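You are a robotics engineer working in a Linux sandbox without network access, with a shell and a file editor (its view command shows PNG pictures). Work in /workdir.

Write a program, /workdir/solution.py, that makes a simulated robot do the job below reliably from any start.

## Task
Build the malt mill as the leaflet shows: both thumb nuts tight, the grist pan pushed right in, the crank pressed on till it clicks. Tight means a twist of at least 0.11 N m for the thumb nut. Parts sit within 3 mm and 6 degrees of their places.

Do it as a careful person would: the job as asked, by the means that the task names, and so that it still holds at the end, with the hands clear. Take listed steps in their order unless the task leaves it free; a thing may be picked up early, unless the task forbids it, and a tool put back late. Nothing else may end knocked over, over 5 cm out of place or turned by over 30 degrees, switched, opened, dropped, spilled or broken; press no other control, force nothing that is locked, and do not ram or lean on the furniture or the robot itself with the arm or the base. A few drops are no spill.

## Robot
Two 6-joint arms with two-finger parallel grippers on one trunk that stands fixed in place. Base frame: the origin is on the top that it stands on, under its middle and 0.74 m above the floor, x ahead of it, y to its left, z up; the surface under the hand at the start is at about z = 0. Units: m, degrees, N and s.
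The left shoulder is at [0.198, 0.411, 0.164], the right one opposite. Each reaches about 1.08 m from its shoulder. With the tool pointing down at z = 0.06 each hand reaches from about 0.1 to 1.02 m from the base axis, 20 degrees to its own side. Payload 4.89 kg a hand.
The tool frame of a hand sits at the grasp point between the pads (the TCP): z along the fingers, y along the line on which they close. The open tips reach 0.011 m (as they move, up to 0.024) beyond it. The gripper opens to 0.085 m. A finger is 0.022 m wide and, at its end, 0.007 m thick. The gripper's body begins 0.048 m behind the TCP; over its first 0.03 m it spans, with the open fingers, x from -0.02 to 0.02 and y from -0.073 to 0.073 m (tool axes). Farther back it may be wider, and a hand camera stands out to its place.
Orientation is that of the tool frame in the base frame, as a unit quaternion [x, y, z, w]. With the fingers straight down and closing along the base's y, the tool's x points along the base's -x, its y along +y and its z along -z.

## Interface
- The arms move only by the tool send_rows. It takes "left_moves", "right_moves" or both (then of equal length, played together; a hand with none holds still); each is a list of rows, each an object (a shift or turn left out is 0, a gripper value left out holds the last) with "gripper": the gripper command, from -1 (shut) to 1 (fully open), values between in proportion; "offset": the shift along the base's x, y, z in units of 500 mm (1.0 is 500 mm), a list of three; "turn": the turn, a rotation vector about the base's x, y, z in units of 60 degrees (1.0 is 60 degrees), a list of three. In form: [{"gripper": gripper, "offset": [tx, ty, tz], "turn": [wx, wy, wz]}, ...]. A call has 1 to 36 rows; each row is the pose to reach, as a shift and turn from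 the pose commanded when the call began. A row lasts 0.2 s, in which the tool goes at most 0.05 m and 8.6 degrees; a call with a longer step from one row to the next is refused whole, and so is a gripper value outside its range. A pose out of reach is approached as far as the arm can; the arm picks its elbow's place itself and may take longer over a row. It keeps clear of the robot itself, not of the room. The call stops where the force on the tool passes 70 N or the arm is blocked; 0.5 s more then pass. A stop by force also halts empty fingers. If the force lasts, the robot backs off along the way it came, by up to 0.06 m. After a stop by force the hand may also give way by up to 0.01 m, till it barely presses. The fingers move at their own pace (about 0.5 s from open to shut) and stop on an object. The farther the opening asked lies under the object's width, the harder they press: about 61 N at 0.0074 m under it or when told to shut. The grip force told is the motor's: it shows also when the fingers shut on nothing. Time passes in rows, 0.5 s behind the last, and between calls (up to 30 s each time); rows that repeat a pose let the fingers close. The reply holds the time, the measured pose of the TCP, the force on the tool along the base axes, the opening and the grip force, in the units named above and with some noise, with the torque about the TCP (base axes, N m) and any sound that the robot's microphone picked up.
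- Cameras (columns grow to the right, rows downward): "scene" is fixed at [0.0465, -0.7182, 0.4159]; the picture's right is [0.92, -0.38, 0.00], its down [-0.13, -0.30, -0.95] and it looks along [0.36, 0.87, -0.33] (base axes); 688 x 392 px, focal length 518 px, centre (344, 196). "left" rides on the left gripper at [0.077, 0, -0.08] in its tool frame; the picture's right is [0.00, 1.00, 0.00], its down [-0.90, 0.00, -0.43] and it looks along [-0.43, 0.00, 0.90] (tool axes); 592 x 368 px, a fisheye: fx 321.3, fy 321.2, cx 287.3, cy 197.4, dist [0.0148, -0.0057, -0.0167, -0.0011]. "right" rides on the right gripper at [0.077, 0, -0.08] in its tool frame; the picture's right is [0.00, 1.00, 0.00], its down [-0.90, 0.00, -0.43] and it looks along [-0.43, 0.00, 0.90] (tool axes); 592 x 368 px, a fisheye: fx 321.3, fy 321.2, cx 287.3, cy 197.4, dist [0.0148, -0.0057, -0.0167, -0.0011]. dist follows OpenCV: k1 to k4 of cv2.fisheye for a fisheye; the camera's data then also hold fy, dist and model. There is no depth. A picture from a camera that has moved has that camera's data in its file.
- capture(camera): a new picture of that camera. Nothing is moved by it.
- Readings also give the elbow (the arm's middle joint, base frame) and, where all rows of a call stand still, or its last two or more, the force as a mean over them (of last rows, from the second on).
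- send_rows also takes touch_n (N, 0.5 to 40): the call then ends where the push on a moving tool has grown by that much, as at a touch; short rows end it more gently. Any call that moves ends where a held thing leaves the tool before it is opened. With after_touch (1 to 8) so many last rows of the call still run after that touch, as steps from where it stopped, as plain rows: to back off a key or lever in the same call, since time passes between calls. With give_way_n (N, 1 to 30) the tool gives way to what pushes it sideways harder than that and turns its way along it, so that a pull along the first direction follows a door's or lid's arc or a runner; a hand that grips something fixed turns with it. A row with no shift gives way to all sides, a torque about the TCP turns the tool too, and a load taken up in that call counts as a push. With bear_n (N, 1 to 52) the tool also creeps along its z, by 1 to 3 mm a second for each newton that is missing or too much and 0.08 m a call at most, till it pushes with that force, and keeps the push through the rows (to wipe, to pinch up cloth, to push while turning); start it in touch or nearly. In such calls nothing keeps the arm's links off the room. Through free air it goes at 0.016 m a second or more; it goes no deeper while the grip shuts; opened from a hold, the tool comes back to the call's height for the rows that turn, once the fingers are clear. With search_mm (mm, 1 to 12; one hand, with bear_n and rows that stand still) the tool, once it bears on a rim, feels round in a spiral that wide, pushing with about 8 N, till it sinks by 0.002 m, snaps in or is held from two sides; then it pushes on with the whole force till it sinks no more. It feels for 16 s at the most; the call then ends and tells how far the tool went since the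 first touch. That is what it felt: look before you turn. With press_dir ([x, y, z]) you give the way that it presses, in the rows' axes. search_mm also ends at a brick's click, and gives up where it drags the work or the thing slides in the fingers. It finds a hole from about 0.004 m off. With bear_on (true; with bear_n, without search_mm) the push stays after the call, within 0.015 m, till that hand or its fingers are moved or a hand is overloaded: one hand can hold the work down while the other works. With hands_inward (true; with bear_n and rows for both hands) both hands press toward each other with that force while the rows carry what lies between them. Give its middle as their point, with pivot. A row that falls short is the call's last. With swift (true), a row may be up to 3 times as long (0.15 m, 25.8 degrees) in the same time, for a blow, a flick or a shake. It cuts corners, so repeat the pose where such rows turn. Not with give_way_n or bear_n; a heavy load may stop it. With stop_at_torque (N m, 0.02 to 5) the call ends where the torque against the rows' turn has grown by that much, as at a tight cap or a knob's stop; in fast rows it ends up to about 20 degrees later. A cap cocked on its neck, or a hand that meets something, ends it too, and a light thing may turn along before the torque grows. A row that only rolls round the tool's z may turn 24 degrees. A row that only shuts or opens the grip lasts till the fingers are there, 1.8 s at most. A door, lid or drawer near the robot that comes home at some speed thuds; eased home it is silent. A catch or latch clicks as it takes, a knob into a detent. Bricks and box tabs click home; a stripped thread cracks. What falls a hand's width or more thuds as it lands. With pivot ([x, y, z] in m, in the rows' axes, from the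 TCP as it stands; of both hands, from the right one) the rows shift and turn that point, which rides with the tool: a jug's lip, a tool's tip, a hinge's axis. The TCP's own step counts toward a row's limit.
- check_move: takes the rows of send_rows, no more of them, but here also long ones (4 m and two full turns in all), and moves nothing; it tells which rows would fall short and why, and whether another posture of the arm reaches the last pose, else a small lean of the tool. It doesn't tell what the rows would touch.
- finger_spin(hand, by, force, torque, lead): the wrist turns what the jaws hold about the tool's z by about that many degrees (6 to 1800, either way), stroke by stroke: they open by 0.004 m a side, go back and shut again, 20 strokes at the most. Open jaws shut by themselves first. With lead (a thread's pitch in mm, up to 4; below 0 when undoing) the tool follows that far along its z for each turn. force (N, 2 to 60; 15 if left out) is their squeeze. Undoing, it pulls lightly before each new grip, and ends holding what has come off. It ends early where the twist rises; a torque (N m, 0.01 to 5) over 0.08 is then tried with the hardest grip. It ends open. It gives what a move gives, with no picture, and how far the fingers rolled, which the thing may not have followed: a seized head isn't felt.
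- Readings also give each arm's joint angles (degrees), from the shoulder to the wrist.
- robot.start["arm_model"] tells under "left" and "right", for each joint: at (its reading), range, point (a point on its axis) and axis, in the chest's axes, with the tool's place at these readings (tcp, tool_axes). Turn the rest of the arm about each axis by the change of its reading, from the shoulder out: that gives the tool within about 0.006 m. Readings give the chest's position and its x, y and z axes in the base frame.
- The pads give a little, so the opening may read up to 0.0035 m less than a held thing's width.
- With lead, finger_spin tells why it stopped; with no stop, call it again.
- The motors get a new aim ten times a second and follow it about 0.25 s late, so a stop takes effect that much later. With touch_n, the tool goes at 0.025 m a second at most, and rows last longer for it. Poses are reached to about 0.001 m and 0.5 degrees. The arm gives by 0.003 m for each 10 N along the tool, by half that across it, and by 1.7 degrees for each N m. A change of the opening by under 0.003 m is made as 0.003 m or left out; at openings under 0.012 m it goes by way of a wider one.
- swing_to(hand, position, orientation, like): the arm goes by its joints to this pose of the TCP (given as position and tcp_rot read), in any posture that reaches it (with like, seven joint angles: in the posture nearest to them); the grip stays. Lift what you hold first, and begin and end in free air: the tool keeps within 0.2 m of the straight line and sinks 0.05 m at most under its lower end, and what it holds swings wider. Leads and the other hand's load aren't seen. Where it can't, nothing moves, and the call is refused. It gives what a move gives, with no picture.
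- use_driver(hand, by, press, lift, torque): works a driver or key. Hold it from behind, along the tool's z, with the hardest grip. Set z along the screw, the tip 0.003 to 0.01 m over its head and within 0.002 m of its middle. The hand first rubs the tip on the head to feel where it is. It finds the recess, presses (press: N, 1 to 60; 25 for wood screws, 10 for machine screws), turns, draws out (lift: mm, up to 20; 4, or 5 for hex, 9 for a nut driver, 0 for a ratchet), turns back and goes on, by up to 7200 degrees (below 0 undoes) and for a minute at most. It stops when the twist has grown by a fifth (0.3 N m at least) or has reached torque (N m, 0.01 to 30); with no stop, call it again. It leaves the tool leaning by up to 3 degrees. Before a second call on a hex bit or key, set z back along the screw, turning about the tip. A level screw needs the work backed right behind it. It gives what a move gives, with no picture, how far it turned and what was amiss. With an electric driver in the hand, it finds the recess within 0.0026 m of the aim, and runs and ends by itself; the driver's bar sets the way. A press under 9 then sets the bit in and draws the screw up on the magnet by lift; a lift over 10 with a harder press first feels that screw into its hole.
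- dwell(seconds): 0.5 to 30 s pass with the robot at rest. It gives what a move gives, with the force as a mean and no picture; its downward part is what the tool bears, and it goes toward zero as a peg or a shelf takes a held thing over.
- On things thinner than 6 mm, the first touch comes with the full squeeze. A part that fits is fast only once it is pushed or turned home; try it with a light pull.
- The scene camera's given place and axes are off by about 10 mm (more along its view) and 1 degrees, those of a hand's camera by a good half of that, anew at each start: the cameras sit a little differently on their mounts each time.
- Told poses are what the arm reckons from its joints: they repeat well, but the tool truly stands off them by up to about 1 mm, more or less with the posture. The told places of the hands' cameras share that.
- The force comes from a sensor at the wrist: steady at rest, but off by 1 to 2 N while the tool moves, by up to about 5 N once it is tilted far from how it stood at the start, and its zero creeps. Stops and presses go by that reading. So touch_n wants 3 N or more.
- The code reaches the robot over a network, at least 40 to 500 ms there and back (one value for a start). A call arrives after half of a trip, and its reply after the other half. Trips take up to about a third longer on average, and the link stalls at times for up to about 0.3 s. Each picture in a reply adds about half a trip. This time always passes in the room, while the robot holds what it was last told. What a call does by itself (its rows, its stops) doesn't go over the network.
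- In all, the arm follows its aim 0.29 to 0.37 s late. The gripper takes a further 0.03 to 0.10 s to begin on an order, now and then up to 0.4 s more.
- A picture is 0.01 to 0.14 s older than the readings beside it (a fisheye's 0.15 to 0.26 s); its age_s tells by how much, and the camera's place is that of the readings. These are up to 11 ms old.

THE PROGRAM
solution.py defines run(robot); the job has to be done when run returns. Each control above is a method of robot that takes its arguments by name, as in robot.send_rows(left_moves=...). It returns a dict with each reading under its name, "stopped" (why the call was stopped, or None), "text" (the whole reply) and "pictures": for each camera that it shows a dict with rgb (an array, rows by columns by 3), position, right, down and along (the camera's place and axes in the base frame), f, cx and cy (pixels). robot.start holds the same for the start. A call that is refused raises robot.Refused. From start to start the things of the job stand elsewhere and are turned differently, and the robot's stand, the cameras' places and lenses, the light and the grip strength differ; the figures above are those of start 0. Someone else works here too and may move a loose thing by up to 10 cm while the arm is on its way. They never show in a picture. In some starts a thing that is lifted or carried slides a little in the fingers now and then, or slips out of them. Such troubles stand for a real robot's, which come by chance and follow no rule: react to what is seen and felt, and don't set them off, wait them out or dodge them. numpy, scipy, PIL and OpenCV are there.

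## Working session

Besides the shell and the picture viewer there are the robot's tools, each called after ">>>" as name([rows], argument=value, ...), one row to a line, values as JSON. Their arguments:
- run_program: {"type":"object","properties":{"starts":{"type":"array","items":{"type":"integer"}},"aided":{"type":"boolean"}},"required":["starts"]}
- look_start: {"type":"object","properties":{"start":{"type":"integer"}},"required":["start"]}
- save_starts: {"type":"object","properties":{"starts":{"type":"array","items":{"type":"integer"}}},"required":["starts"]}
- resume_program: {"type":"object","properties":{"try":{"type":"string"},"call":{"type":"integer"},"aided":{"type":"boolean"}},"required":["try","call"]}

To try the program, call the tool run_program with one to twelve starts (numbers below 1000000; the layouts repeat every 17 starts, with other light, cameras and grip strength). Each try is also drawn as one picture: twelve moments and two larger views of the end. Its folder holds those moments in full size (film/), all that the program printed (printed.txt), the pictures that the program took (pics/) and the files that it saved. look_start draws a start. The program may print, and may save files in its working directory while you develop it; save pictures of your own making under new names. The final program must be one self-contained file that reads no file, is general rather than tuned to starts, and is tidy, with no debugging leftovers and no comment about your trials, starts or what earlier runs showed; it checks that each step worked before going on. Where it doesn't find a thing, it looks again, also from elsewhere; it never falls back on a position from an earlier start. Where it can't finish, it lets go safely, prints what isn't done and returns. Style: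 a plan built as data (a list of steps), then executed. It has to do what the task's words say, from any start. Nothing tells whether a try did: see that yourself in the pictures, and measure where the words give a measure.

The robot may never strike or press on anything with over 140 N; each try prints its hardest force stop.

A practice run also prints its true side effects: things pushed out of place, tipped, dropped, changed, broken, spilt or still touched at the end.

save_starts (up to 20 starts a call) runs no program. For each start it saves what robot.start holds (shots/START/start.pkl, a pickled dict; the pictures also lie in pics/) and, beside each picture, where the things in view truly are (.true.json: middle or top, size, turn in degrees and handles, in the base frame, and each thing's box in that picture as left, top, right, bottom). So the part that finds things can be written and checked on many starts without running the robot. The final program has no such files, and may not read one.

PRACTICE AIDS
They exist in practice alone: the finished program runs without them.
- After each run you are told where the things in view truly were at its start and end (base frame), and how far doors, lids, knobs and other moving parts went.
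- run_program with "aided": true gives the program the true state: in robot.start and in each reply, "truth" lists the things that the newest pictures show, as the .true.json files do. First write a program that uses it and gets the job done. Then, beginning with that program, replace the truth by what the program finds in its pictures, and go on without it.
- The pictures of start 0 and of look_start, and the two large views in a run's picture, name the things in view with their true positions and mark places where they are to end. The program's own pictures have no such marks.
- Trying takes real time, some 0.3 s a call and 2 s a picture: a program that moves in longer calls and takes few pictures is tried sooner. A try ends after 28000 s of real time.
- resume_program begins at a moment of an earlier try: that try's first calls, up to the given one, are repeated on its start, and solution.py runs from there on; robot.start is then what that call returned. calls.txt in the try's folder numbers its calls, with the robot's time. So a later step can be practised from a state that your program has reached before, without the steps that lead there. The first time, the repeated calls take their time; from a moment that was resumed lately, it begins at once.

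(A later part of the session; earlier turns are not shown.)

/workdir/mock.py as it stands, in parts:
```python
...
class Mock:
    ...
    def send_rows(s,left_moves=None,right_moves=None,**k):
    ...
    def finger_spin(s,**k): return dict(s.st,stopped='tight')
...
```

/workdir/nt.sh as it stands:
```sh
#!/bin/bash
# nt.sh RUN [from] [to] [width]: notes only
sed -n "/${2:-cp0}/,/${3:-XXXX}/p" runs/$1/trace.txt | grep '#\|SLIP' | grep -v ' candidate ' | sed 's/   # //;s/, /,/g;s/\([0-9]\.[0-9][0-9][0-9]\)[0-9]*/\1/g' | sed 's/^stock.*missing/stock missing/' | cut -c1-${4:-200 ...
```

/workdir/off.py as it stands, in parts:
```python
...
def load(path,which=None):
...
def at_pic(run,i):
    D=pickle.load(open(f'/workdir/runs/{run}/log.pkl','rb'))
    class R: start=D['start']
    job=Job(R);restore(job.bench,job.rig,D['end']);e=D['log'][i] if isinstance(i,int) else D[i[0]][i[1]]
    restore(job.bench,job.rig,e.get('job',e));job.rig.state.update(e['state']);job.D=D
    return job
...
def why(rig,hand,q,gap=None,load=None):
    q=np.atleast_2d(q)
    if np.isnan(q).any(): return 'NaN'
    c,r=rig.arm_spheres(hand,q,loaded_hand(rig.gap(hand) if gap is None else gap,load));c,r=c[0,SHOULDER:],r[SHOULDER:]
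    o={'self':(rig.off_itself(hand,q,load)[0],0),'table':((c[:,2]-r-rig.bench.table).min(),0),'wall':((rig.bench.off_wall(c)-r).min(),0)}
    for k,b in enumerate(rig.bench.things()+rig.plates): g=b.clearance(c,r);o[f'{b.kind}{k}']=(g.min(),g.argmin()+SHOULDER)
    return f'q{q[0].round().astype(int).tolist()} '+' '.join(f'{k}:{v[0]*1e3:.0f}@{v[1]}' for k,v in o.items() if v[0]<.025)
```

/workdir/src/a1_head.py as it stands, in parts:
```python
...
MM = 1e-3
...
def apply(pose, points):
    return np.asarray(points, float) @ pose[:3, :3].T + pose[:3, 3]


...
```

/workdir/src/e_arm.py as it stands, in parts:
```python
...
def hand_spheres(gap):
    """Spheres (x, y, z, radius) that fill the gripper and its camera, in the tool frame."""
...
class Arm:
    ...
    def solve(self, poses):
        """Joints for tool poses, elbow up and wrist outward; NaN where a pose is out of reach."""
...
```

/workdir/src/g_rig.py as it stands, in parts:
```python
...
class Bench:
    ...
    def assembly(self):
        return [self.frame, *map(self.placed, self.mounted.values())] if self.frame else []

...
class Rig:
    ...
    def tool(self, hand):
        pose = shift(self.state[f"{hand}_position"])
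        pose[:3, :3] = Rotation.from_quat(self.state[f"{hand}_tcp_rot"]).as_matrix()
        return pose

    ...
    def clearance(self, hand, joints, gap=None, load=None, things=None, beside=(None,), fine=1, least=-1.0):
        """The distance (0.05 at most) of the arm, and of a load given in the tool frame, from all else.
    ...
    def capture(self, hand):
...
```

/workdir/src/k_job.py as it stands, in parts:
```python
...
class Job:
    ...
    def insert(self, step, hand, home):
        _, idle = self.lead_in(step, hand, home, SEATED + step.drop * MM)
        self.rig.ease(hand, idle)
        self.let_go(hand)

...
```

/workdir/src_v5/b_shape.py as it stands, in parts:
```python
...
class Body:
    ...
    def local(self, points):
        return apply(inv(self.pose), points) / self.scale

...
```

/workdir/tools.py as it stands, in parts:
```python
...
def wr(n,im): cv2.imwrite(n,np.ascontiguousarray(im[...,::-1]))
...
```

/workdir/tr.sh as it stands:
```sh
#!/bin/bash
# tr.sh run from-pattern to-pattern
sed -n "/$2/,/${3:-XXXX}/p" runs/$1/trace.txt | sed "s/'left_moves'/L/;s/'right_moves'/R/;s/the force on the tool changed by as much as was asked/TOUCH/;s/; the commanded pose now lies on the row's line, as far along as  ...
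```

```bash
cd /workdir && grep -h "out of reach" runs/020_start9/trace.txt runs/020_start3/trace.txt | sed 's/{.*approached as far as the arm can//' | cut -c1-260; ./tr.sh 020_start3 "== right thumb" "== crank" 190 | grep -v "^[0-9]* t[0-9.]*  {[LR]: [0-9]*} \[[^S{]*$" | head -70
```

```text
560 t2402.5  ': "row 7 (row 7: the arm would meet the robot's body; short by 0.005 m and 0.0 degrees)", 'head pan, tilt': [-17.6, 65.6]}
587 t2584.5  ': "row 8 (row 8: the arm would meet the robot's body; short by 0.004 m and 0.0 degrees)", 'head pan, tilt': [-17.6, 65.6]}
423 t1209.0  ': "row 4 (row 4: the arm would meet the robot's body; short by 0.007 m and 0.0 degrees)"}
   # == right thumb nut cp13 call 333 real 843
336 capture left [116]
338 capture left [117]
   # inspected thumb nut [227.01,-175.71,-3.08,0.0,0.0,179.75] moved [0.0,179.748] [0.629,0.629] 0.996999979019165
   # transfer thumb nut right right thumb nut 2.625 tilt 0.0 0.0
342 capture right [118]
343 t980.0  {R: 7,touch_n: 9} [227.5,-175.7,80.9] F[-0.1,-0.9,1.0] gap38.2 g0.1
344 capture right [119]
   # seen [0.54,-0.14,0.0,0.0,0.0,0.0] 0.548 0.9950000047683716
345 t983.4  {R: 10,touch_n: 7} [227.4,-174.5,39.9] F[2.1,-0.4,0.5] gap38.2 g0.5 {row 10 (right): "TOUCH"}
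   # SETBACK the right arm met something
   # == right thumb nut cp14 call 346 real 866
347 t987.4  {R: 4,touch_n: 10} [225.7,-176.0,96.6] F[-0.3,-0.6,0.7] gap38.2 g0.1
349 capture right [120]
351 capture right [121]
   # inspected thumb nut [226.74,-175.13,-3.08,0.0,0.0,-0.91] moved [0.001,179.344] [0.602,0.602] 0.9959999918937683
   # transfer thumb nut left right thumb nut 2.68 tilt 0.0 0.0
355 capture left [122]
356 t1029.0  {L: 15,touch_n: 9} [227.7,-175.0,81.5] F[1.6,0.8,0.3] gap37.1 g0.0
357 capture left [123]
   # SETBACK the thumb nut seems to have been moved
   # == right thumb nut cp15 call 357 real 889
358 t1031.7  {L: 4,touch_n: 10} [227.3,-174.7,116.8] F[1.5,0.9,0.1] gap37.1 g0.0
361 capture left [124]
363 capture left [125]
   # inspected thumb nut [221.17,-169.2,-3.08,0.0,0.0,-170.12] moved [0.008,169.211] [0.004,0.004] 0.008999999612569809
   # SETBACK the thumb nut isnt where it was seen
   # == right thumb nut cp16 call 363 real 896
365 capture left [126]
367 capture left [127]
369 capture left [128]
   # stock [[hopper,[427.0,242.0,50.0]],[pan,[404.0,446.0,18.0]],[crank,[262.0,-307.0,8.0]],[thumb nut,[154.0,-222.0,5.0]]] missing {}
371 capture left [129]
373 capture left [130]
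   # inspected thumb nut [154.23,-222.23,-3.08,0.0,0.0,177.65] moved [0.0,177.65] [0.544,0.544] 0.9990000128746033
   # transfer thumb nut left right thumb nut 1.064 tilt 0.0 0.0
376 capture left [131]
377 t1074.8  {L: 5,touch_n: 9} [153.8,-222.6,77.0] F[1.4,0.4,0.8] gap37.1 g0.1
378 capture left [132]
   # seen [-0.07,0.01,0.0,0.0,0.0,0.0] 0.583 0.996999979019165
379 t1078.1  {L: 10,touch_n: 7} [154.6,-221.6,26.9] F[2.2,0.4,0.2] gap37.1 g0.0
381 capture left [133]
   # held [0.22,-0.07,0.23,-0.35,-0.09,0.0] 0.383 gap 21.2 21.542
382 t1081.6  {L: 5,touch_n: 25} [154.6,-221.5,57.3] F[0.7,0.1,-0.3] gap21.2 g39.8
384 capture left [134]
   # load [-0.42,-0.0,0.59,-0.0,-0.08,0.0] 0.443 0.461 
   # frame [0.53,-0.55,0.13,0.0,0.0,0.02] 0.565
385 t1087.2  {L: 4,touch_n: 9} [215.1,-119.6,170.0] F[0.7,0.2,-0.2] gap21.2 g39.8
386 capture left [135]
   # load [-0.74,-0.09,0.63,-0.19,0.87,0.32] 0.396 0.415 
   # frame [0.01,0.18,-0.05,0.0,0.0,-0.07] 0.521
388 t1090.4  {L: 7,touch_n: 5} [215.4,-118.6,159.0] F[1.2,-0.1,0.5] gap21.2 g40.2 {row 4 (left): "TOUCH"}
   # off [-0.47,0.59,6.07]
   # off [-0.47,0.59,6.07]
389 t1107.7  {L: 4,bear_n: 6,press_dir: [-0.0,-0.0,-1.0],search_mm: 2} [215.4,-118.6,158.6] F[5.7,-8.4,-1.8] gap20.9 g39.6 {the left tool went since the first touch: [0.0,0.0,-0.0004]}
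392 t1130.3 finger_spin {hand: left,by: 360,force: 15,torque: 0.16,lead: 1.0} [213.8,-119.0,157.6] F[0.3,0.5,0.4] gap0.0 g32.1 {heard: thud,fingers rolled: 230.0,strokes: 2}
   # off [-0.75,-1.03,4.67]
   # SETBACK the nut didnt come tight: the grip shut on nothing
   # == right thumb nut cp17 call 393 real 978
395 capture left [136]
397 capture left [137]
   # inspected thumb nut [209.91,-117.98,128.11,0.0,0.0,-166.65] moved [0.005,10.414] [0.083] 0.9929999709129333
   # SETBACK the thumb nut isnt where it was seen
   # == right thumb nut cp18 call 397 real 984
399 capture left [138]
401 capture left [139]
403 capture left [140]
   # stock [[hopper,[427.0,242.0,50.0]],[pan,[404.0,446.0,18.0]],[crank,[262.0,-307.0,8.0]],[thumb nut,[-46.0,-197.0,8.0]]] missing {}
405 capture left [141]
407 capture left [142]
```

```bash
cd /workdir && for r in 020_start3 020_start0 020_start7 020_start9 020_start14; do echo "-- $r"; ./tr.sh $r "== left thumb" "== crank" 210 | grep -B9 -A1 "finger_spin" | grep -v "capture\|# load\|# frame\|touch_n: 9" | sed 's/finger_spin {[^}]*}/spin/;s/press_dir: [^]]*],//;s/the [a-z]* tool went since the first touch//;s/ t[0-9.]* / /' | awk '/spin/{n++; if(n>1 && $0!~/stop|STOP|strokes: [12][,}]/) next} !/spin/{n=0} {print}' | uniq | cut -c1-150; done
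```

```text
-- 020_start3
322  {L: 2} [167.5,-10.5,164.1] F[1.2,0.0,0.4] gap21.2 g39.8
323  {L: 7,touch_n: 5} [167.7,-9.9,159.3] F[1.1,0.2,0.6] gap21.2 g39.1 {row 4 (left): "TOUCH"}
   # off [-0.01,0.82,6.39]
324  {L: 4,bear_n: 6,search_mm: 2} [167.5,-10.0,159.2] F[1.5,-0.4,0.8] gap21.2 g39.7 {: [-0.0002,-0.0001,-0.0001],row 4 (left): it sank
325 spin [166.9,-10.2,158.9] F[1.1,-0.2,0.7] gap31.7 g0.1 {fingers rolled: 360.0,strokes: 3}
331 spin [166.6,-10.0,153.6] F[1.9,0.4,0.6] gap31.3 g0.1 {fingers rolled: 29.0,strokes: 2}
   # off [-0.37,-0.22,0.69]
--
387  {L: 2} [215.2,-118.3,164.4] F[1.0,-0.6,0.4] gap21.2 g39.8
388  {L: 7,touch_n: 5} [215.4,-118.6,159.0] F[1.2,-0.1,0.5] gap21.2 g40.2 {row 4 (left): "TOUCH"}
   # off [-0.47,0.59,6.07]
389  {L: 4,bear_n: 6,search_mm: 2} [215.4,-118.6,158.6] F[5.7,-8.4,-1.8] gap20.9 g39.6 {: [0.0,0.0,-0.0004]}
390  {L: 1} [215.3,-118.6,158.5] F[3.2,-4.5,-2.0] gap20.9 g40.3
391  {L: 1} [215.4,-118.6,158.5] F[0.8,-0.6,-2.0] gap20.9 g39.8
392 spin [213.8,-119.0,157.6] F[0.3,0.5,0.4] gap0.0 g32.1 {heard: thud,fingers rolled: 230.0,strokes: 2}
   # off [-0.75,-1.03,4.67]
--
450  {L: 2} [214.6,-119.6,164.2] F[0.8,0.6,0.9] gap20.5 g39.9
451  {L: 6,touch_n: 5} [215.0,-119.2,159.0] F[0.9,1.2,0.0] gap20.5 g39.8 {row 4 (left): "TOUCH"}
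   # off [-0.36,0.59,5.71]
452  {L: 4,bear_n: 6,search_mm: 2} [215.0,-119.1,158.9] F[0.4,0.0,-0.5] gap20.5 g39.9 {: [0.0,0.0001,0.0],row 4 (left): it sank and be
453 spin [215.1,-118.9,158.4] F[0.3,0.5,0.8] gap31.7 g0.0 {fingers rolled: 360.0,strokes: 3}
459 spin [214.4,-118.7,153.0] F[1.3,0.6,0.2] gap31.7 g0.1 {fingers rolled: 29.0,strokes: 2}
   # off [-1.06,0.24,-0.29]
-- 020_start0
336  {R: 2} [238.2,228.0,162.6] F[0.5,0.7,0.2] gap21.2 g60.5
337  {R: 7,touch_n: 5} [237.9,227.8,157.4] F[1.1,0.7,0.2] gap21.2 g60.8 {row 4 (right): "TOUCH"}
   # off [0.18,-0.04,6.4]
338  {R: 4,bear_n: 6,search_mm: 2} [237.9,227.8,157.4] F[1.1,1.5,0.2] gap21.2 g61.3 {: [0.0,0.0,0.0],row 4 (right): it sank and bears 
339 spin [237.9,228.3,156.1] F[1.1,0.6,-0.3] gap32.0 g0.1 {fingers rolled: 360.0,strokes: 4}
345 spin [237.6,228.0,151.7] F[0.7,1.5,0.0] gap31.2 g0.0 {fingers rolled: 28.0,strokes: 2}
   # off [-0.15,0.1,0.7]
--
364  {R: 2} [350.1,203.8,162.2] F[0.9,1.2,0.0] gap20.0 g60.5
365  {R: 7,touch_n: 5} [349.6,203.4,156.9] F[0.3,0.9,0.7] gap20.0 g61.0 {row 5 (right): "TOUCH"}
   # off [-0.46,-0.07,5.87]
366  {R: 4,bear_n: 6,search_mm: 2} [349.6,203.4,156.9] F[0.2,2.1,0.8] gap20.0 g61.0 {: [0.0,0.0,0.0],row 4 (right): it sank and bears
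367 spin [349.7,203.5,156.1] F[0.6,0.9,0.1] gap29.6 g0.0 {fingers rolled: 360.0,strokes: 3}
373 spin [349.7,203.7,151.7] F[0.8,1.2,0.5] gap30.4 g0.1 {fingers rolled: 28.0,strokes: 2}
   # off [-0.43,0.25,0.67]
-- 020_start7
355  {L: 2} [168.0,-168.7,151.4] F[-0.1,0.5,-0.3] gap19.1 g43.8
356  {L: 7,touch_n: 5} [169.1,-169.4,144.2] F[-0.8,0.0,-0.2] gap19.1 g43.9 {row 5 (left): "TOUCH"}
   # off [0.02,-0.71,3.88]
357  {L: 4,bear_n: 6,search_mm: 2} [169.2,-169.4,144.1] F[-1.1,0.1,0.3] gap19.1 g43.6 {: [0.0001,0.0,0.0],row 4 (left): it sank and bea
358 spin [168.9,-169.7,143.0] F[-0.4,0.3,-0.5] gap29.3 g0.0 {fingers rolled: 360.0,strokes: 3}
   # off [-0.77,-0.4,-2.12]
--
401  {L: 2} [168.1,-58.6,151.1] F[-0.5,0.5,0.4] gap20.5 g44.1
402  {L: 7,touch_n: 5} [167.5,-58.2,144.7] F[-0.2,0.3,0.6] gap20.5 g44.1 {row 5 (left): "TOUCH"}
   # off [-0.1,0.36,4.83]
403  {L: 4,bear_n: 6,search_mm: 2} [167.1,-58.1,144.7] F[-0.8,0.6,0.3] gap20.5 g43.7 {: [-0.0004,0.0001,0.0],row 4 (left): it sank and
404 spin [166.2,-58.1,143.6] F[-0.5,0.6,-0.3] gap31.2 g0.1 {fingers rolled: 360.0,strokes: 3}
   # off [0.8,0.96,0.03]
-- 020_start9
321  {L: 2} [274.9,-96.1,161.6] F[-0.2,-0.1,-0.7] gap21.2 g78.6 {}
322  {L: 7,touch_n: 5} [274.5,-95.8,158.2] F[-0.4,-0.4,-0.1] gap21.2 g78.9 {,row 4 (left): "TOUCH"}
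   # off [-0.14,-0.55,7.74]
323  {L: 4,bear_n: 6,search_mm: 2} [276.1,-95.9,158.1] F[-3.1,6.5,7.1] gap21.2 g79.1 {: [0.0015,0.0,-0.0001],}
324  {L: 1} [276.1,-95.9,158.1] F[-0.6,2.6,4.6] gap21.2 g78.8 {}
325  {L: 1} [276.1,-95.9,158.1] F[2.9,0.6,-0.5] gap21.2 g78.8 {}
326 spin [276.1,-96.2,156.7] F[-0.1,0.5,-1.1] gap31.2 g0.0 {,fingers rolled: 360.0,strokes: 3}
333 spin [277.0,-95.7,151.1] F[0.3,0.4,-1.3] gap29.6 g0.2 {,fingers rolled: 9.0,strokes: 2}
   # off [-0.61,1.91,0.64]
--
375  {R: 2} [258.4,-209.1,162.9] F[1.1,1.0,0.9] gap19.6 g78.8 {}
376  {R: 7,touch_n: 5} [257.7,-209.0,158.3] F[1.2,0.8,1.3] gap19.6 g78.9 {,row 4 (right): "TOUCH"}
   # off [-0.14,-0.45,6.95]
377  {R: 4,bear_n: 6,search_mm: 2} [258.2,-208.5,158.2] F[-1.9,4.7,7.3] gap19.6 g78.9 {: [0.0004,0.0005,-0.0001],}
378  {R: 1} [258.2,-208.6,158.2] F[0.6,4.9,2.4] gap19.6 g78.6 {}
379  {R: 1} [258.2,-208.6,158.2] F[0.0,1.3,0.2] gap19.6 g79.4 {}
380 spin [256.8,-209.3,157.1] F[1.3,1.5,0.0] gap29.6 g0.1 {,fingers rolled: 360.0,strokes: 4}
387 spin [259.8,-211.4,150.8] F[0.4,0.6,0.5] gap29.6 g0.0 {,fingers rolled: 19.0,strokes: 2}
   # off [1.89,2.01,-0.55]
-- 020_start14
299  {L: 2} [358.7,99.1,156.4] F[-0.4,0.5,-1.0] gap19.3 g41.5
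300  {L: 7,touch_n: 5} [358.7,98.5,151.3] F[-0.3,0.7,-0.4] gap19.3 g41.6 {row 4 (left): "TOUCH"}
   # off [-0.07,0.5,6.16]
301  {L: 4,bear_n: 6,search_mm: 2} [358.4,98.4,151.2] F[1.3,-0.3,-0.9] gap18.8 g41.9 {: [-0.0002,0.0,0.0],row 4 (left): it sank and bea
302 spin [358.9,98.6,150.3] F[-0.5,0.6,-0.7] gap28.8 g0.0 {fingers rolled: 360.0,strokes: 3}
308 spin [358.4,98.4,145.3] F[0.2,0.5,-1.2] gap28.8 g0.0 {fingers rolled: 38.0,strokes: 2}
   # off [-0.13,0.81,0.16]
--
328  {L: 2} [347.3,207.2,155.2] F[-0.6,0.1,-0.7] gap19.6 g41.8
329  {L: 6,touch_n: 5} [346.8,207.8,151.4] F[-0.6,0.5,0.2] gap19.6 g41.3 {row 4 (left): "TOUCH"}
   # off [0.17,0.13,6.47]
330  {L: 4,bear_n: 6,search_mm: 2} [346.6,207.8,151.4] F[0.8,-2.3,-0.7] gap19.6 g42.2 {: [-0.0001,0.0,0.0],row 4 (left): it sank and be
331 spin [347.0,207.8,150.5] F[0.3,0.6,-1.3] gap30.0 g0.0 {fingers rolled: 360.0,strokes: 4}
337 spin [346.5,208.0,145.5] F[0.0,0.4,-0.9] gap28.8 g0.1 {fingers rolled: 38.0,strokes: 2}
   # off [0.4,0.41,0.57]
```

```bash
cd /workdir && grep -h "^389 \|^324 \|^392 " runs/020_start3/trace.txt | cut -c1-400; sed -n '388,390p' runs/020_start3/calls.txt | cut -c1-200; cat > solution.py <<'EOF'
import numpy as np
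def run(robot):
    def go(tag,rows,**k):
        r=robot.send_rows(left_moves=rows,**k);show(tag,r);return r
    def show(tag,r): print(tag,(np.array(r['left_position'])*1e3).round(1).tolist(),r['left_contact_force'],r['left_ft_torque'],r['left_finger_gap'],r['left_joint angles'][-1],str(r['stopped'])[:50],r.get('heard'))
    up=lambda mm:[{'offset':[0,0,mm/500]}]
    show('start',robot.start);robot.capture(camera='left')
    go('pull1.2',up(1.2));go('back',up(-1.2))
    go('bear',[{}]*3,bear_n=5,press_dir=[0,0,-1])
    go('turn',[{'turn':[0,0,-k*15/60]} for k in range(1,7)],bear_n=5,press_dir=[0,0,-1])
    go('pull1.5',up(1.5));go('pull1.5',up(1.5));go('back',up(-1.5));robot.capture(camera='left')
    show('spin',robot.finger_spin(hand='left',by=360,force=15,torque=.16,lead=1.0))
EOF
```

```text
324 t779.8  {'left_moves': 4, 'bear_n': 6, 'press_dir': [-0.0, -0.0, -1.0], 'search_mm': 2} [167.5, -10.0, 159.2] F[1.5, -0.4, 0.8] gap21.2 g39.7 {'the left tool went since the first touch': [-0.0002, -0.0001, -0.0001], 'stopped in row 4 (left hand)': 'it sank and bears again, or is held from two sides; the commanded pose is now the measured one'}
389 t1107.7  {'left_moves': 4, 'bear_n': 6, 'press_dir': [-0.0, -0.0, -1.0], 'search_mm': 2} [215.4, -118.6, 158.6] F[5.7, -8.4, -1.8] gap20.9 g39.6 {'the left tool went since the first touch': [0.0, 0.0, -0.0004]}
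392 t1130.3 finger_spin {'hand': 'left', 'by': 360, 'force': 15, 'torque': 0.16, 'lead': 1.0} [213.8, -119.0, 157.6] F[0.3, 0.5, 0.4] gap0.0 g32.1 {'heard': 'thud', 'fingers rolled': 230.0, 'strokes': 2}
388 1090.4 s send_rows
389 1107.7 s send_rows
390 1108.7 s send_rows
```

>>> resume_program(try="020_start3", call=391, aided=true)

```text
start 3: the program ran to its end; ended at 1146 s after 10 calls; force stops 0; side effects: none; picture: runs/021_start3/film.png
truly, at the start (base frame, m): mill frame middle [0.175, -0.01, 0.063], turned -81.0 degrees; bronze bearing middle [0.407, 0.102, 0.014], turned 31.0 degrees; bronze bearing middle [0.088, 0.186, 0.014], turned 67.0 degrees; bronze bearing middle [0.276, 0.126, 0.014], turned 4.0 degrees; bronze bearing middle [0.315, 0.378, 0.014], turned -136.0 degrees; drive roller middle [0.366, -0.1, 0.018], turned 0.0 degrees; idle roller middle [0.437, -0.087, 0.018], turned 180.0 degrees; keeper bar middle [0.45, 0.045, 0.007], turned 22.0 degrees; keeper bar middle [0.299, 0.266, 0.007], turned 150.0 degrees; malt hopper middle [0.428, 0.241, 0.049], turned 152.0 degrees; grist pan middle [0.405, 0.446, 0.018], turned 18.0 degrees; thumb nut middle [0.117, -0.177, 0.005], turned -147.0 degrees; thumb nut middle [0.227, -0.175, 0.005], turned 84.0 degrees; mill crank middle [0.262, -0.306, 0.008], turned 40.0 degrees; leaflet middle [0.62, -0.323, 0.126], turned -92.0 degrees; roller cradle middle [0.402, -0.087, 0.002], turned -90.0 degrees
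truly, at the end (base frame, m): mill frame middle [0.191, -0.064, 0.063], turned -66.0 degrees; bronze bearing middle [0.2, -0.125, 0.095], turned -67.0 degrees; bronze bearing middle [0.229, -0.113, 0.095], turned -67.0 degrees; bronze bearing middle [0.182, -0.004, 0.095], turned -67.0 degrees; bronze bearing middle [0.153, -0.016, 0.095], turned -67.0 degrees; drive roller middle [0.182, -0.083, 0.095], turned 23.0 degrees; idle roller middle [0.205, -0.058, 0.095], turned 23.0 degrees; keeper bar middle [0.167, -0.01, 0.112], turned -66.0 degrees; keeper bar middle [0.214, -0.119, 0.112], turned 113.0 degrees; malt hopper middle [0.428, 0.241, 0.049], turned 152.0 degrees; grist pan middle [0.405, 0.446, 0.018], turned 18.0 degrees; thumb nut middle [0.167, -0.01, 0.131], turned -170.0 degrees; thumb nut middle [0.215, -0.119, 0.136], turned -2.0 degrees; mill crank middle [0.262, -0.306, 0.008], turned 40.0 degrees; roller cradle middle [0.4, -0.087, 0.002], turned -89.0 degrees
start [215.2, -118.7, 158.4] [0.8, -0.6, -2.0] [-0.08, 0.04, -0.03] 0.0209 81.1 None None
pull1.2 [215.2, -118.6, 160.5] [0.3, 0.4, 0.3] [-0.07, 0.05, 0.03] 0.0209 81.2 None None
back [215.4, -118.8, 159.5] [1.0, 0.3, -0.5] [-0.05, 0.11, 0.03] 0.0209 81.2 None None
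bear [215.2, -118.7, 158.4] [0.4, 1.7, 6.8] [0.01, 0.19, 0.03] 0.0209 81.1 None None
turn [214.9, -119.1, 158.2] [-1.3, -2.0, 4.5] [-0.06, -0.02, 0.05] 0.0209 -9.0 None None
pull1.5 [214.9, -119.1, 158.2] [0.2, -1.8, 0.7] [-0.1, 0.01, 0.03] 0.0205 -9.0 None None
pull1.5 [214.9, -119.1, 158.2] [0.7, -3.0, -1.6] [-0.09, 0.07, 0.04] 0.0205 -9.1 None None
back [214.9, -119.1, 158.2] [0.1, -3.3, 0.3] [-0.08, 0.04, 0.02] 0.0205 -9.1 None None
spin [214.9, -119.3, 156.9] [0.7, 0.7, -0.1] [-0.11, 0.08, 0.05] 0.0317 -8.8 None None
```

```bash
cd /workdir
./nt.sh 020_start5 "== making" "== front right" 130 | grep -v "^inspected\|^seen"; ./tr.sh 020_start5 "== front left" "doesn.t go in" 170 | tail -42 | head -30
```

```text
== making room round the frame cp1 call 87 real 243
== rear left bearing cp2 call 87 real 246
transfer bearing right rear left bearing 0.8 tilt 0.0 0.0
held [-0.64,0.73,-0.52,0.24,0.47,0.4] 0.479 gap 15.6 15.307
load [-0.7,-0.07,0.88,0.04,0.47,-0.17] 0.496 0.533 
frame [-0.0,0.03,-0.04,0.0,0.0,0.17] 0.563
load [-0.78,0.14,1.01,-0.09,0.4,-0.23] 0.354 0.39 
frame [-0.15,0.11,-0.41,0.0,0.0,0.04] 0.569
off [-0.03,0.3,7.78]
off [-1.76,-0.53,0.28]
frame [-0.53,-0.35,-0.14,0.0,0.0,0.31] 0.578
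seated bearing 1 [-0.1,-0.15,-0.05,0.07,0.02,0.01] [-0.47,2.31,-1.29,3.47,0.94,0.81] [0.401,0.41]
checked  
== rear right bearing cp3 call 109 real 301
transfer bearing right rear right bearing 0.937 tilt 0.0 0.0
held [0.38,0.18,0.29,0.18,0.12,0.48] 0.378 gap 15.6 15.307
SLIP
SETBACK a part slipped out of the fingers
== rear right bearing cp4 call 122 real 322
stock missing {}
transfer bearing right rear right bearing 0.963 tilt 0.0 0.0
held [0.62,0.29,-0.11,-0.21,-0.44,0.52] 0.455 gap 15.6 15.307
load [-0.59,-0.3,0.82,-0.14,0.18,-0.09] 0.584 0.597 
frame [0.03,-0.52,0.2,0.0,0.0,0.04] 0.545
load [-0.06,0.02,0.11,0.02,0.07,-0.02] 0.533 0.534 
frame [-0.04,-0.03,0.23,0.0,0.0,-0.02] 0.569
off [0.02,0.22,7.6]
off [-1.44,-1.59,0.1]
frame [-0.63,-0.87,-0.38,0.0,0.0,-0.34] 0.51
seated bearing 1 [-0.24,-0.38,-0.12,0.19,-0.04,-0.06] [-0.25,1.62,-3.13,0.86,-0.1,-0.41] [0.427,0.522]
checked  
== front left bearing cp5 call 152 real 380
transfer bearing right front left bearing 2.201 tilt 15.0 15.0
held [0.59,-0.27,-0.05,-0.09,-0.39,-0.52] 0.0 gap 15.6 15.307
load [1.45,0.01,-7.2,0.23,8.98,-0.26] 0.17 0.523 SLID
frame [-0.16,0.16,0.34,0.0,0.0,0.03] 0.49
load [-2.13,-0.1,2.77,0.11,-4.38,-0.08] 0.405 0.54 
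frame [-0.2,1.61,-0.22,0.0,0.0,-0.87] 0.516
off [0.46,-1.87,18.54]
off [-3.04,-7.14,15.24]
load [2.81,-0.43,-3.65,0.35,3.54,-0.03] 0.391 0.489 
frame [-0.2,7.22,0.17,0.0,0.0,-0.13] 0.489
off [0.97,-0.37,15.17]
off [-2.01,-2.8,14.77]
load [-2.14,-0.09,2.76,0.25,-4.38,-0.04] 0.409 0.466 
frame [-0.84,7.01,-0.11,0.0,0.0,0.75] 0.511
off [1.15,-0.92,18.58]
off [-1.83,-3.62,14.78]
SETBACK it doesn't go in
== front left bearing cp6 call 188 real 471
load [-1.19,-0.05,2.18,0.36,-10.85,-0.32] 0.361 0.412 
transfer bearing left front left bearing 0.761 tilt 0.716 0.0
held [-0.18,-0.32,-0.42,0.09,-0.12,0.07] 0.464 gap 15.2 15.307
load [-0.92,0.25,1.0,0.21,0.12,0.24] 0.474 0.564 
frame [1.19,4.3,1.16,0.0,0.0,-0.56] 0.511
load [-0.74,0.22,0.7,-0.09,0.51,-0.09] 0.463 0.501 
frame [-0.22,-0.07,0.22,0.0,0.0,-0.01] 0.528
off [-0.36,0.08,-0.99]
off [-0.36,0.08,-0.99]
frame [-0.03,-0.03,-0.32,0.0,0.0,-0.04] 0.534
seated bearing 1 [-0.0,0.12,-0.05,0.04,0.01,0.07] [0.18,-2.46,-3.09,-1.17,-0.42,0.31] [0.461,0.485]
checked  
== front right bearing cp7 call 219 real 533
474 t1252.1  {R: 1} [210.2,350.0,132.4] F[-0.3,-1.1,-0.8] gap34.8 g0.2
475 capture right [148]
   # inspected bearing [149.38,370.05,-8.38,0.16,0.13,-34.66] moved [0.0,179.85] [0.416,0.416] 0.9980000257492065
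   # transfer bearing right None 24.436 tilt 30.128 30.0
476 t1261.3  {R: 19} [179.5,348.9,133.0] F[0.3,-0.6,-0.7] gap34.8 g0.0
477 capture right [149]
478 t1265.3  {R: 5,touch_n: 9} [179.9,349.3,71.0] F[0.2,-0.9,0.6] gap34.8 g0.1
479 capture right [150]
   # seen [-1.11,-0.13,0.0,-0.0,0.0,-0.74] 0.387 0.7200000286102295
480 t1268.8  {R: 9,touch_n: 7} [160.0,362.2,27.2] F[0.1,-0.7,-0.1] gap34.8 g0.0
481 t1270.2  {R: 1} [160.2,362.2,27.6] F[0.7,-0.4,0.6] gap19.2 g82.0
482 capture right [151]
   # held [0.5,0.1,0.49,0.14,-0.12,0.0] 0.284 gap 19.2 19.283
483 t1272.1  {R: 5,touch_n: 25} [160.0,362.3,36.7] F[0.0,-0.5,-1.0] gap19.2 g81.9 {right hand out of reach,approached as far as the arm can: "row 2 (row 2: the arm would 
484 t1273.2  {R: 1} [160.2,362.4,27.4] F[-0.5,-0.6,-0.4] gap19.2 g81.8
485 t1274.5  {R: 1} [160.4,362.4,27.4] F[-0.4,-0.5,-0.2] gap34.8 g0.0
486 t1276.6  {R: 6} [174.6,352.1,57.5] F[-0.5,-0.9,-1.1] gap34.8 g0.0
   # SETBACK the right arm fell short
   # == front right bearing cp22 call 486 real 975
487 t1278.6  {R: 5} [189.5,346.2,133.5] F[0.9,0.2,-1.4] gap34.8 g0.1
488 capture right [152]
489 t1283.2  {R: 16} [189.3,347.9,131.2] F[-0.1,-0.9,-0.7] gap34.8 g0.2
490 capture right [153]
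   # inspected bearing [149.64,369.76,-8.52,0.0,0.0,145.42] moved [0.001,0.771] [0.355,0.355,0.358,0.358,0.36,0.1,0.099,0.125,0.068,0.109,0.159,0.212,0.159] 0.92599999904
   # transfer bearing left None 25.059 tilt 45.0 45.0
491 t1297.8  {R: 36} [390.1,-653.2,366.6] F[0.9,0.4,-0.1] gap34.8 g0.0
492 t1298.9  {R: 1} [388.4,-654.1,366.4] F[0.8,0.0,-0.1] gap34.8 g0.1
493 t1305.0  {L: 26} [194.4,339.3,131.0] F[3.2,-0.5,1.2] gap34.8 g0.0
494 capture left [154]
495 t1309.3  {L: 5,touch_n: 9} [194.4,338.7,61.4] F[3.3,-0.6,2.0] gap34.8 g0.1
```

```bash
cd /workdir && grep -h "^42[0-4] " runs/020_start3/trace.txt | cut -c1-130;grep -h "^5\(59\|60\|86\|87\) " runs/020_start9/trace.txt | cut -c1-130; cat > /tmp/a.py <<'EOF'
import sys;sys.path.insert(0,'/workdir')
from off import *
j=at_pic('020_start3',119);r=j.rig;T=r.tool('right')
for z in(60,50,45,40,27):
    T[:3,3]=[.2274,-.1745,z*MM];print(z,why(r,'right',r.arms['right'].solve(T),.0382))
S=hand_spheres(.0382);T[2,3]=.04
for b in j.bench.assembly():
    g=b.clearance(apply(T,S[:,:3]),S[:,3])
    if g.min()<.008: print(b.kind,g.min(),S[g.argmin()],b.local(apply(T,S[g.argmin(),:3])))
D,rig,V=load('020_start3',[119]);wr('/tmp/o.png',cv2.resize(V[119].rgb if hasattr(V[119],'rgb') else cv2.imdecode(np.frombuffer(D['log'][119]['pic']['png'],np.uint8),1),None,fx=1.5,fy=1.5))
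EOF
python3 /tmp/a.py
```

```text
420 t1204.0  {'left_moves': 3} [59.3, -226.3, 30.9] F[-1.1, 0.0, -0.6] gap20.5 g39.8
421 t1206.2  {'left_moves': 7, 'touch_n': 3} [59.3, -225.5, 18.2] F[-0.3, -0.4, 0.8] gap20.5 g40.1 {'stopped in row 7 (left hand)'
422 t1207.4  {'left_moves': 1} [59.3, -225.4, 18.1] F[0.1, -0.5, 0.0] gap36.4 g0.1
423 t1209.0  {'left_moves': 6} [75.3, -235.2, 27.2] F[-0.2, -0.2, -0.4] gap36.4 g0.0 {'left hand out of reach, approached as far a
424 t1210.3  {'left_moves': 3} [60.0, -225.1, 18.0] F[-0.5, -0.1, 0.1] gap36.4 g0.1
559 capture left [153]
560 t2402.5  {'left_moves': 10, 'touch_n': 7} [199.7, -508.5, 41.2] F[0.0, 0.9, 0.3] gap37.6 g0.1 {'left hand out of reach, approa
586 capture left [159]
587 t2584.5  {'left_moves': 9, 'touch_n': 7} [200.2, -509.1, 39.6] F[-0.5, 0.0, 0.4] gap37.6 g0.1 {'left hand out of reach, approa
60 q[29, -16, 150, 133, 90, 59] frame0:7@80 bearing2:6@82 bearing4:16@76 idle roller5:7@81 drive roller6:4@77 keeper bar8:4@82 thumb nut13:24@90
50 q[29, -14, 150, 136, 90, 59] frame0:6@81 bearing2:5@82 bearing4:17@76 idle roller5:7@81 drive roller6:5@77 keeper bar8:3@83 thumb nut13:14@90
45 q[29, -13, 151, 137, 90, 59] table:24@0 frame0:4@81 bearing2:5@82 bearing4:16@130 idle roller5:7@81 drive roller6:2@78 keeper bar8:3@83 thumb nut13:10@90
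40 q[29, -12, 151, 139, 90, 59] table:19@0 frame0:4@81 bearing2:4@83 bearing4:13@130 idle roller5:7@82 drive roller6:1@78 keeper bar8:3@83 thumb nut13:7@90
27 q[29, -9, 152, 143, 90, 59] table:6@0 frame0:1@82 bearing2:4@83 bearing4:9@130 idle roller5:7@82 drive roller6:-1@79 keeper bar8:6@130 thumb nut13:7@92
frame 0.003662089293212014 [ 0.004       0.04941867 -0.04482679  0.009     ] [0.08022577 0.02581371 0.08421322]
bearing 0.004355418322884438 [ 0.004     0.058056 -0.074314  0.009   ] [0.01784991 0.0176289  0.03363111]
idle roller 0.006523625691375984 [ 0.004       0.05373733 -0.0595704   0.009     ] [0.07773784 0.0141713  0.00392216]
drive roller 0.0005143762762131743 [ 0.012       0.01836667 -0.05736106  0.008     ] [0.09146034 0.01214412 0.00200743]
keeper bar 0.0029809491436323977 [ 0.004     0.058056 -0.074314  0.009   ] [0.01784991 0.0327289  0.01143111]
```

```bash
cd /workdir && cat src/d_vision.py | sed -n '1,336p'
```

```text
# ---------------------------------------------------------------- seeing

BLURS, DIRECTIONS = (2.0, 0.8), 8
TONE_SPREAD = np.array([0.15, 0.025, 0.035])
PLATE_MIDDLE, PLATE_HALF = np.array([0.06, 0.42]), np.array([0.101, 0.096])


def off_plate(points):
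    """How far points lie beside the nearer of the arms' foot plates; below zero on it."""
    return (abs(np.stack([points[..., 0], abs(points[..., 1])], -1) - PLATE_MIDDLE) - PLATE_HALF).max(-1)


class View:
    """A picture of a hand camera. Its mount holds the camera's calibration, shared by all its views."""

    def __init__(self, picture, mount):
        self.image = cv2.GaussianBlur(np.asarray(picture["rgb"], np.float32), (0, 0), 0.6)
        self.told = shift(picture["position"])
        axes = np.c_[picture["right"], picture["down"], picture["along"]]
        self.told[:3, :3] = Rotation.from_matrix(axes).as_matrix()
        self.focal = np.array([picture["f"], picture.get("fy", picture["f"])])
        self.centre = np.array([picture["cx"], picture["cy"]])
        self.dist = picture.get("dist", np.zeros(4))
        self.mount = mount
        self.blockers = []
        self.robot_depth = np.full(self.image.shape[:2], np.inf, np.float32)

    @property
    def pose(self):
        return self.told @ self.mount.error

    def project(self, points):
        p = apply(inv(self.pose), points)
        r = np.hypot(p[..., 0], p[..., 1]) + 1e-12
        angle = np.arctan2(r, p[..., 2])
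        square, k = np.minimum(angle * angle, 1.7), self.dist
        bent = angle * (1 + square * (k[0] + square * (k[1] + square * (k[2] + square * k[3]))))
        return p[..., :2] * (bent / r)[..., None] * self.focal + self.centre

    @property
    def eye(self):
        return self.pose[:3, 3]

    @property
    def tool(self):
        return self.told @ inv(self.mount.told)

    def cover(self, spheres):
        """Notes where parts of the robot, given as spheres, stand in the picture."""
        sight = spheres[:, :3] - self.eye
        distance = np.linalg.norm(sight, axis=1)
        angle = np.arange(12)[:, None] * np.pi / 6
        for k in np.argsort(-distance):
            if sight[k] @ self.pose[:3, 2] > 0.2 * distance[k] and distance[k] > 1.3 * spheres[k, 3]:
                a = unit(np.cross(sight[k], self.pose[:3, 0]))
                b = unit(np.cross(sight[k], a))
                rim = self.project(spheres[k, :3] + 1.1 * spheres[k, 3] * (np.cos(angle) * a + np.sin(angle) * b))
                cv2.fillConvexPoly(self.robot_depth, rim.round().astype(np.int32), float(distance[k]))

    def shows(self, points):
        height, width = self.image.shape[:2]
        u, v = np.moveaxis(self.project(points), -1, 0)
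        depth = self.robot_depth[np.clip(v, 0, height - 1).astype(int), np.clip(u, 0, width - 1).astype(int)]
        return ((u > 4) & (u < width - 5) & (v > 4) & (v < height - 5)
                & (np.hypot(u - self.centre[0], v - self.centre[1]) < self.focal[0])
                & (np.linalg.norm(points - self.eye, axis=-1) < depth))

    @cached_property
    def ridges(self):
        """Maps (blur x direction x rows x columns, 0 to 255) of how clearly an edge of that direction passes."""
        gx, gy = (cv2.Scharr(self.image, -1, *order, scale=1 / 32) for order in ((1, 0), (0, 1)))
        xx, xy, yy = (cv2.GaussianBlur((a * b).sum(2), (0, 0), 0.6) for a, b in ((gx, gx), (gx, gy), (gy, gy)))
        level = np.linalg.norm(self.image, axis=2) + 60
        maps = np.zeros((len(BLURS), DIRECTIONS, *level.shape), np.uint8)
        for k in range(DIRECTIONS):
            c, s = np.cos(k * np.pi / DIRECTIONS), np.sin(k * np.pi / DIRECTIONS)
            across = np.maximum(c * c * xx + 2 * c * s * xy + s * s * yy, 0)
            contrast = (np.maximum(np.sqrt(across) - np.sqrt(np.maximum(xx + yy - across, 0)), 0) / level) ** 2
            ridge = (contrast / (cv2.dilate(contrast.astype(np.float32), np.ones((3, 3))) + 0.03 ** 2)).astype(np.float32)
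            for b, blur in enumerate(BLURS):
                wide = cv2.GaussianBlur(ridge, (0, 0), blur) * (0.8 + 0.3 * blur)
                maps[b, k] = np.minimum(255, 255 * wide)
        return maps

    def tones(self):
        """Brightness and two colour differences of each pixel, in units of their spread on a plain surface."""
        red, green, blue = np.moveaxis(np.log(self.image + 12), -1, 0)
        return np.dstack([(red + green + blue) / 3, red - green, green - blue]) / TONE_SPREAD

    def backdrops(self):
        """For the table and for the arms' foot plates: the pixels that should show it, and those that may."""
        height, width = self.image.shape[:2]
        pixels = (np.dstack(np.meshgrid(np.arange(width), np.arange(height))) - self.centre) / self.focal
        angle = np.linalg.norm(pixels, axis=2) + 1e-9
        sight = np.dstack([pixels * (np.sin(angle) / angle)[..., None], np.cos(angle)]) @ self.pose[:3, :3].T
        ground = self.eye[:2] + sight[..., :2] * (self.eye[2] / np.maximum(-sight[..., 2:], 1e-3))
        beside, free = off_plate(ground), np.isinf(self.robot_depth) & (angle < 1)
        return {"table": (free & (beside > 0.01) & (abs(ground - [0.3, 0]) < [0.3, 0.6]).all(2), free),
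                "plate": (free & (beside < -0.01), beside < 0.012)}

    @cached_property
    def oddness(self):
        """How unlike its backdrop each pixel looks, from 0 to 1."""
        tones = self.tones()
        u, v = np.meshgrid(np.linspace(-1, 1, tones.shape[1]), np.linspace(-1, 1, tones.shape[0]))
        terms = np.dstack([np.ones_like(u), u, v, u * u, u * v, v * v])
        distance = np.full(u.shape, 1e4)
        for name, (sure, possible) in self.backdrops().items():
            if name not in self.mount.backdrops:
                continue
            off = tones - self.mount.backdrops[name]
            sample, basis = off[::3, ::3][sure[::3, ::3]], terms[::3, ::3][sure[::3, ::3]]
            shading = np.zeros((6, 3))
            for spread in ((3, 1.5, 1.5), 1, 1, 1, 1):
                weight = 1 / (1 + (((sample - basis @ shading) / spread) ** 2).sum(1, keepdims=True) / 2) ** 3
                shading = np.linalg.solve(basis.T @ (basis * weight) + np.diag([2, 20, 20, 20, 20, 20]),
                                          basis.T @ (sample * weight))
            grain = sample - basis @ shading
            grain = grain[(grain ** 2).sum(1) < 6]
            spread = (grain.T @ grain + 10 * np.eye(3)) / (len(grain) + 10) + np.diag([0.4, 0.32, 0.29]) ** 2
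            off -= terms @ shading
            unlike = ((off @ np.linalg.inv(spread)) * off).sum(2)
            distance = np.where(possible, np.minimum(distance, unlike), distance)
        return (distance ** 2 / (distance ** 2 + 22 ** 2)).astype(np.float32)

    def unhidden(self, bodies):
        """1 for the pixels that show neither the robot nor one of the bodies, else 0."""
        hidden = np.isfinite(self.robot_depth).astype(np.uint8)
        for body in [blocker for blocker, _ in self.blockers] + list(bodies):
            for points in body.shape.outlines:
                points = body.world(points)
                ahead = unit(points - self.eye) @ self.pose[:3, 2] > 0.1
                if ahead.sum() > 2:
                    cv2.fillConvexPoly(hidden, cv2.convexHull(self.project(points[ahead]).round().astype(np.int32)), 1)
        return 1 - cv2.dilate(hidden, np.ones((5, 5))).astype(np.float32)

    def colours(self, pixels):
        pixels = pixels.astype(np.float32)
        return cv2.remap(self.image, pixels[..., 0], pixels[..., 1], cv2.INTER_CUBIC,
                         borderMode=cv2.BORDER_REPLICATE)


@dataclass
class Mount:
    """A hand camera's told place on the tool, how it truly sits against that, and the tones of its backdrops."""
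    told: np.ndarray
    error: np.ndarray = field(default_factory=lambda: np.eye(4))
    backdrops: dict = field(default_factory=dict)

    def learn_backdrops(self, views):
        for name in ("table", "plate"):
            sample = np.vstack([view.tones()[view.backdrops()[name][0]][::7] for view in views])
            if len(sample) > 50:
                sample = sample[::len(sample) // 1500 + 1]
                self.backdrops[name] = sample[(cdist(sample, sample) < 1.5).sum(1).argmax()]


class Outline:
    """The points on a body's edges that a view should show, and how they move in its picture."""

    def __init__(self, body, view, others=(), most=None):
        eye = view.eye
        index = body.shape.seen_from(body.local(eye), most)
        points = body.world(body.shape.points[index])
        keep = view.shows(points)
        for other, margin in itertools.chain(view.blockers, ((other, 0.2 * MM) for other in others)):
            keep[keep] = ~other.hides(points[keep], eye, margin)
        self.view, self.index, self.points = view, index[keep], points[keep]
        self.pixels = view.project(self.points)
        self.slope = (view.project(self.points[:, None] + 1e-5 * np.eye(3)) - self.pixels[:, None]) / 1e-5
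        along = np.einsum("ikj,ik->ij", self.slope, body.shape.along[self.index] @ body.pose[:3, :3].T)
        density = np.linalg.norm(self.slope, axis=(1, 2)) / np.sqrt(2)
        self.weight = body.shape.weight[self.index] * np.minimum(1, np.linalg.norm(along, axis=1) / density)
        self.along = unit(along)
        self.across = self.along[:, ::-1] * [1, -1]
        self.direction = (np.arctan2(*self.across.T[::-1]) * DIRECTIONS / np.pi).round().astype(int) % DIRECTIONS
        self.origin = body.pose[:3, 3]

    def flow(self, twists):
        """Pixel motions (points x twists x 2) for twists of the body, see play()."""
        motion = (twists[:, :3] + np.cross(twists[:, 3:6], self.points[:, None])
                  + twists[:, 6:] * (self.points - self.origin)[:, None])
        return motion @ self.slope

    def score(self, moves, blur):
        """How much edge lies under the points after each set of moves (sets x points x 2)."""
        maps = self.view.ridges[blur]
        u, v = np.moveaxis(self.pixels + 0.5 + moves, -1, 0).astype(np.int32)
        return maps[self.direction, v.clip(0, maps.shape[1] - 1), u.clip(0, maps.shape[2] - 1)] @ self.weight / 255

    def nearest(self, reach):
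        """For each point, how far across it the likeliest edge lies (pixels) and how clear that is."""
        if not len(self.index):
            return np.zeros(0), np.zeros(0)
        steps = np.arange(-np.ceil(reach) - 1.5, np.ceil(reach) + 1.51, 0.5)
        line = self.pixels[:, None] + self.across[:, None] * steps[:, None]
        a, b, c = (self.view.colours(line + side * self.along[:, None]) for side in (-1.0, 0.0, 1.0))
        mean = (a + b + c) / 3
        rise = np.linalg.norm(mean[:, 2:] - mean[:, :-2], axis=2)
        askew = np.linalg.norm(a - c, axis=2)[:, 2:-2] / 2
        contrast = np.maximum(0, rise[:, 1:-1] - askew) / (np.linalg.norm(mean[:, 2:-2], axis=2) + 60)
        offsets = steps[2:-2]
        peak = (rise[:, 1:-1] >= rise[:, :-2]) & (rise[:, 1:-1] > rise[:, 2:]) & (abs(offsets) <= reach + 0.3)
        clear = peak * contrast ** 2 / (contrast ** 2 + 0.04 ** 2)
        best = (clear * np.exp(-(offsets / reach) ** 2)).argmax(1)
        row = np.arange(len(best))
        a, b, c = (rise[row, best + k] for k in range(3))
        fine = np.clip(0.5 * (a - c) / np.minimum(a - 2 * b + c, -1e-6), -0.5, 0.5)
        return offsets[best] + fine * 0.5, clear[row, best]


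def trust(offset, clear, reach):
    return clear / (1 + (offset / (0.4 * reach)) ** 2) ** 2


def play(frame, shifts=(0, 0, 0), turns=(0, 0, 0), growth=0.0):
    """Twists (velocity at the base's origin, spin, growth) that span how far a body may lie off its pose:
    shifts (mm) along and turns (degrees) about the axes of a frame."""
    axes = frame[:3, :3].T
    spins = axes * np.radians(turns)[:, None]
    twists = np.r_[np.c_[axes * np.array(shifts)[:, None] * MM, np.zeros((3, 4))],
                   np.c_[np.cross(frame[:3, 3], spins), spins, np.zeros(3)], [[0, 0, 0, 0, 0, 0, growth]]]
    return twists[twists.any(1)]


def flat_play(body, shifts, degrees):
    return play(shift(body.middle), (shifts, shifts, 0), (0, 0, degrees))


def twisted(body, twist):
    middle = body.middle
    pose = shift(middle + twist[:3] + np.cross(twist[3:6], middle)) @ turn(twist[3:6], np.degrees(1)) @ shift(-middle)
    return replace(body, pose=pose @ body.pose, scale=body.scale * (1 + twist[6]))


def search(body, views, twists, others=(), count=1500):
    """The pose within the play at which most of the body's edges lie on edges in the views."""
    outlines = [outline for outline in (Outline(body, view, others, 500) for view in views) if len(outline.index) > 5]
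    if not outlines:
        return body
    flows = [outline.flow(twists) for outline in outlines]
    pixel = 1 / np.maximum(1, np.sqrt(np.concatenate([(flow ** 2).sum(2) for flow in flows]).mean(0)))
    random = np.random.default_rng(0)
    tries = random.uniform(-1, 1, (count, len(twists)))
    for blur, jitter, size in ((0, 1.2, 600), (0, 0.8, 600), (1, 0.5, 300), (1, 0.25, 150), (1, 0, 0)):
        scores = sum(outline.score(np.tensordot(tries, flow, (1, 1)), blur) for outline, flow in zip(outlines, flows))
        best = tries[np.argsort(-scores * (1 - 0.02 * (tries ** 2).mean(1)))[:max(1, size // 10)]]
        tries = np.r_[best, np.repeat(best, 9, 0) + random.normal(0, jitter, (9 * len(best), len(twists))) * pixel]
        tries = tries.clip(-1.1, 1.1)
    return twisted(body, best[0] @ twists)


def refine(body, views, twists, others=(), reaches=(2.5, 2, 1.5, 1.5)):
    """The pose nearby at which the body's edges lie best on those in the views."""
    gone = np.zeros(len(twists))
    for reach in reaches:
        normal, push = np.eye(len(twists)), -gone
        for view in views:
            outline = Outline(body, view, others)
            offset, clear = outline.nearest(reach)
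            weight = trust(offset, clear, reach) * outline.weight
            effect = np.einsum("ikj,ij->ik", outline.flow(twists), outline.across)
            normal, push = normal + effect.T @ (effect * weight[:, None]), push + effect.T @ (weight * offset)
        step = np.linalg.solve(normal, push)
        body, gone = twisted(body, step @ twists), gone + step
    return body


def tally(body, views, others=()):
    """How many of the body's edge points the views bear out, and how many they should show."""
    outlines = [Outline(body, view, others) for view in views]
    return (sum(trust(*outline.nearest(2), 2) @ outline.weight for outline in outlines),
            sum(outline.weight.sum() for outline in outlines))


def support(body, views, others=()):
    """The share (0 to 1) of the body's edges that the views bear out."""
    found, total = tally(body, views, others)
    return found / (total + 10)


def fill(body, views):
    """How much the least striking pieces of the body stand out from the backdrop, from 0 to 1.
    The nuts are as dark as the foot plates, so nothing can be told of them there."""
    if body.kind == "thumb nut" and off_plate(body.middle) < 0.02:
        return 0.5
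    pieces = []
    for core in body.shape.cores:
        points, values = body.world(core), []
        for view in views:
            u, v = view.project(points[view.shows(points)]).round().astype(int).T
            values += list(view.oddness[v, u])
        pieces.append(np.mean(values) if values else 1.0)
    return sorted(pieces)[len(pieces) // 5]


def fit(body, views, twists, others=()):
    return refine(search(body, views, twists, others), views, twists, others)


def fit_in_fingers(body, view):
    """The best fit of the ways in which a body's weight can slide and swing it between the pads."""
    pads, across = view.tool, view.tool[:3, 1]
    down = unit(across * across[2] - Z)
    pads[:3, :3] = np.c_[np.cross(across, down), across, down]
    twists = play(pads, (1.5, 0.3, 6), (0.3, 12, 0.3))
    return max(fit(body, [view], twists), refine(body, [view], twists), key=lambda option: support(option, [view]))


def calibrate(body, views):
    """Fits the pose and scale of an upright body, and with them the mount of the camera that took the views."""
    mount = views[0].mount
    rough = play(shift(body.middle), (12, 12, 0), (0, 0, 3), 0.06)
    guides = [fit(search(body, [view], rough, count=6000), [view], play(shift(body.middle), (2, 2, 5), (1.5, 1.5, 1.5)))
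              for view in views]
    marks = [view.project(guide.world(body.shape.points)) for view, guide in zip(views, guides)]
    sureness = [support(guide, [view]) ** 2 for view, guide in zip(views, guides)]
    for step, reach in enumerate((30, 10, 5, 3, 2.5, 2, 1.5, 1.5, 1.5)):
        twists = play(shift(body.middle), (10, 10, 10), (0, 0, 3), 0.03)
        normal, push = np.eye(11), np.zeros(11)
        for view, mark, sure in zip(views, marks, sureness):
            outline = Outline(body, view)
            if step < 4:
                offset, clear = ((mark[outline.index] - outline.pixels) * outline.across).sum(1), sure
            else:
                offset, clear = outline.nearest(reach)
            weight = trust(offset, clear, reach) * outline.weight
            flow = np.concatenate([outline.flow(twists), -outline.flow(play(view.pose, (5, 5, 5), (1, 1, 1)))], 1)
            effect = np.einsum("ikj,ij->ik", flow, outline.across)
            normal, push = normal + effect.T @ (effect * weight[:, None]), push + effect.T @ (weight * offset)
        change = np.linalg.solve(normal, push)
        body = twisted(body, change[:5] @ twists)
        mount.error = mount.error @ nudge(np.eye(4), np.r_[5 * MM * change[5:8], np.radians(change[8:11])])
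    return body
```

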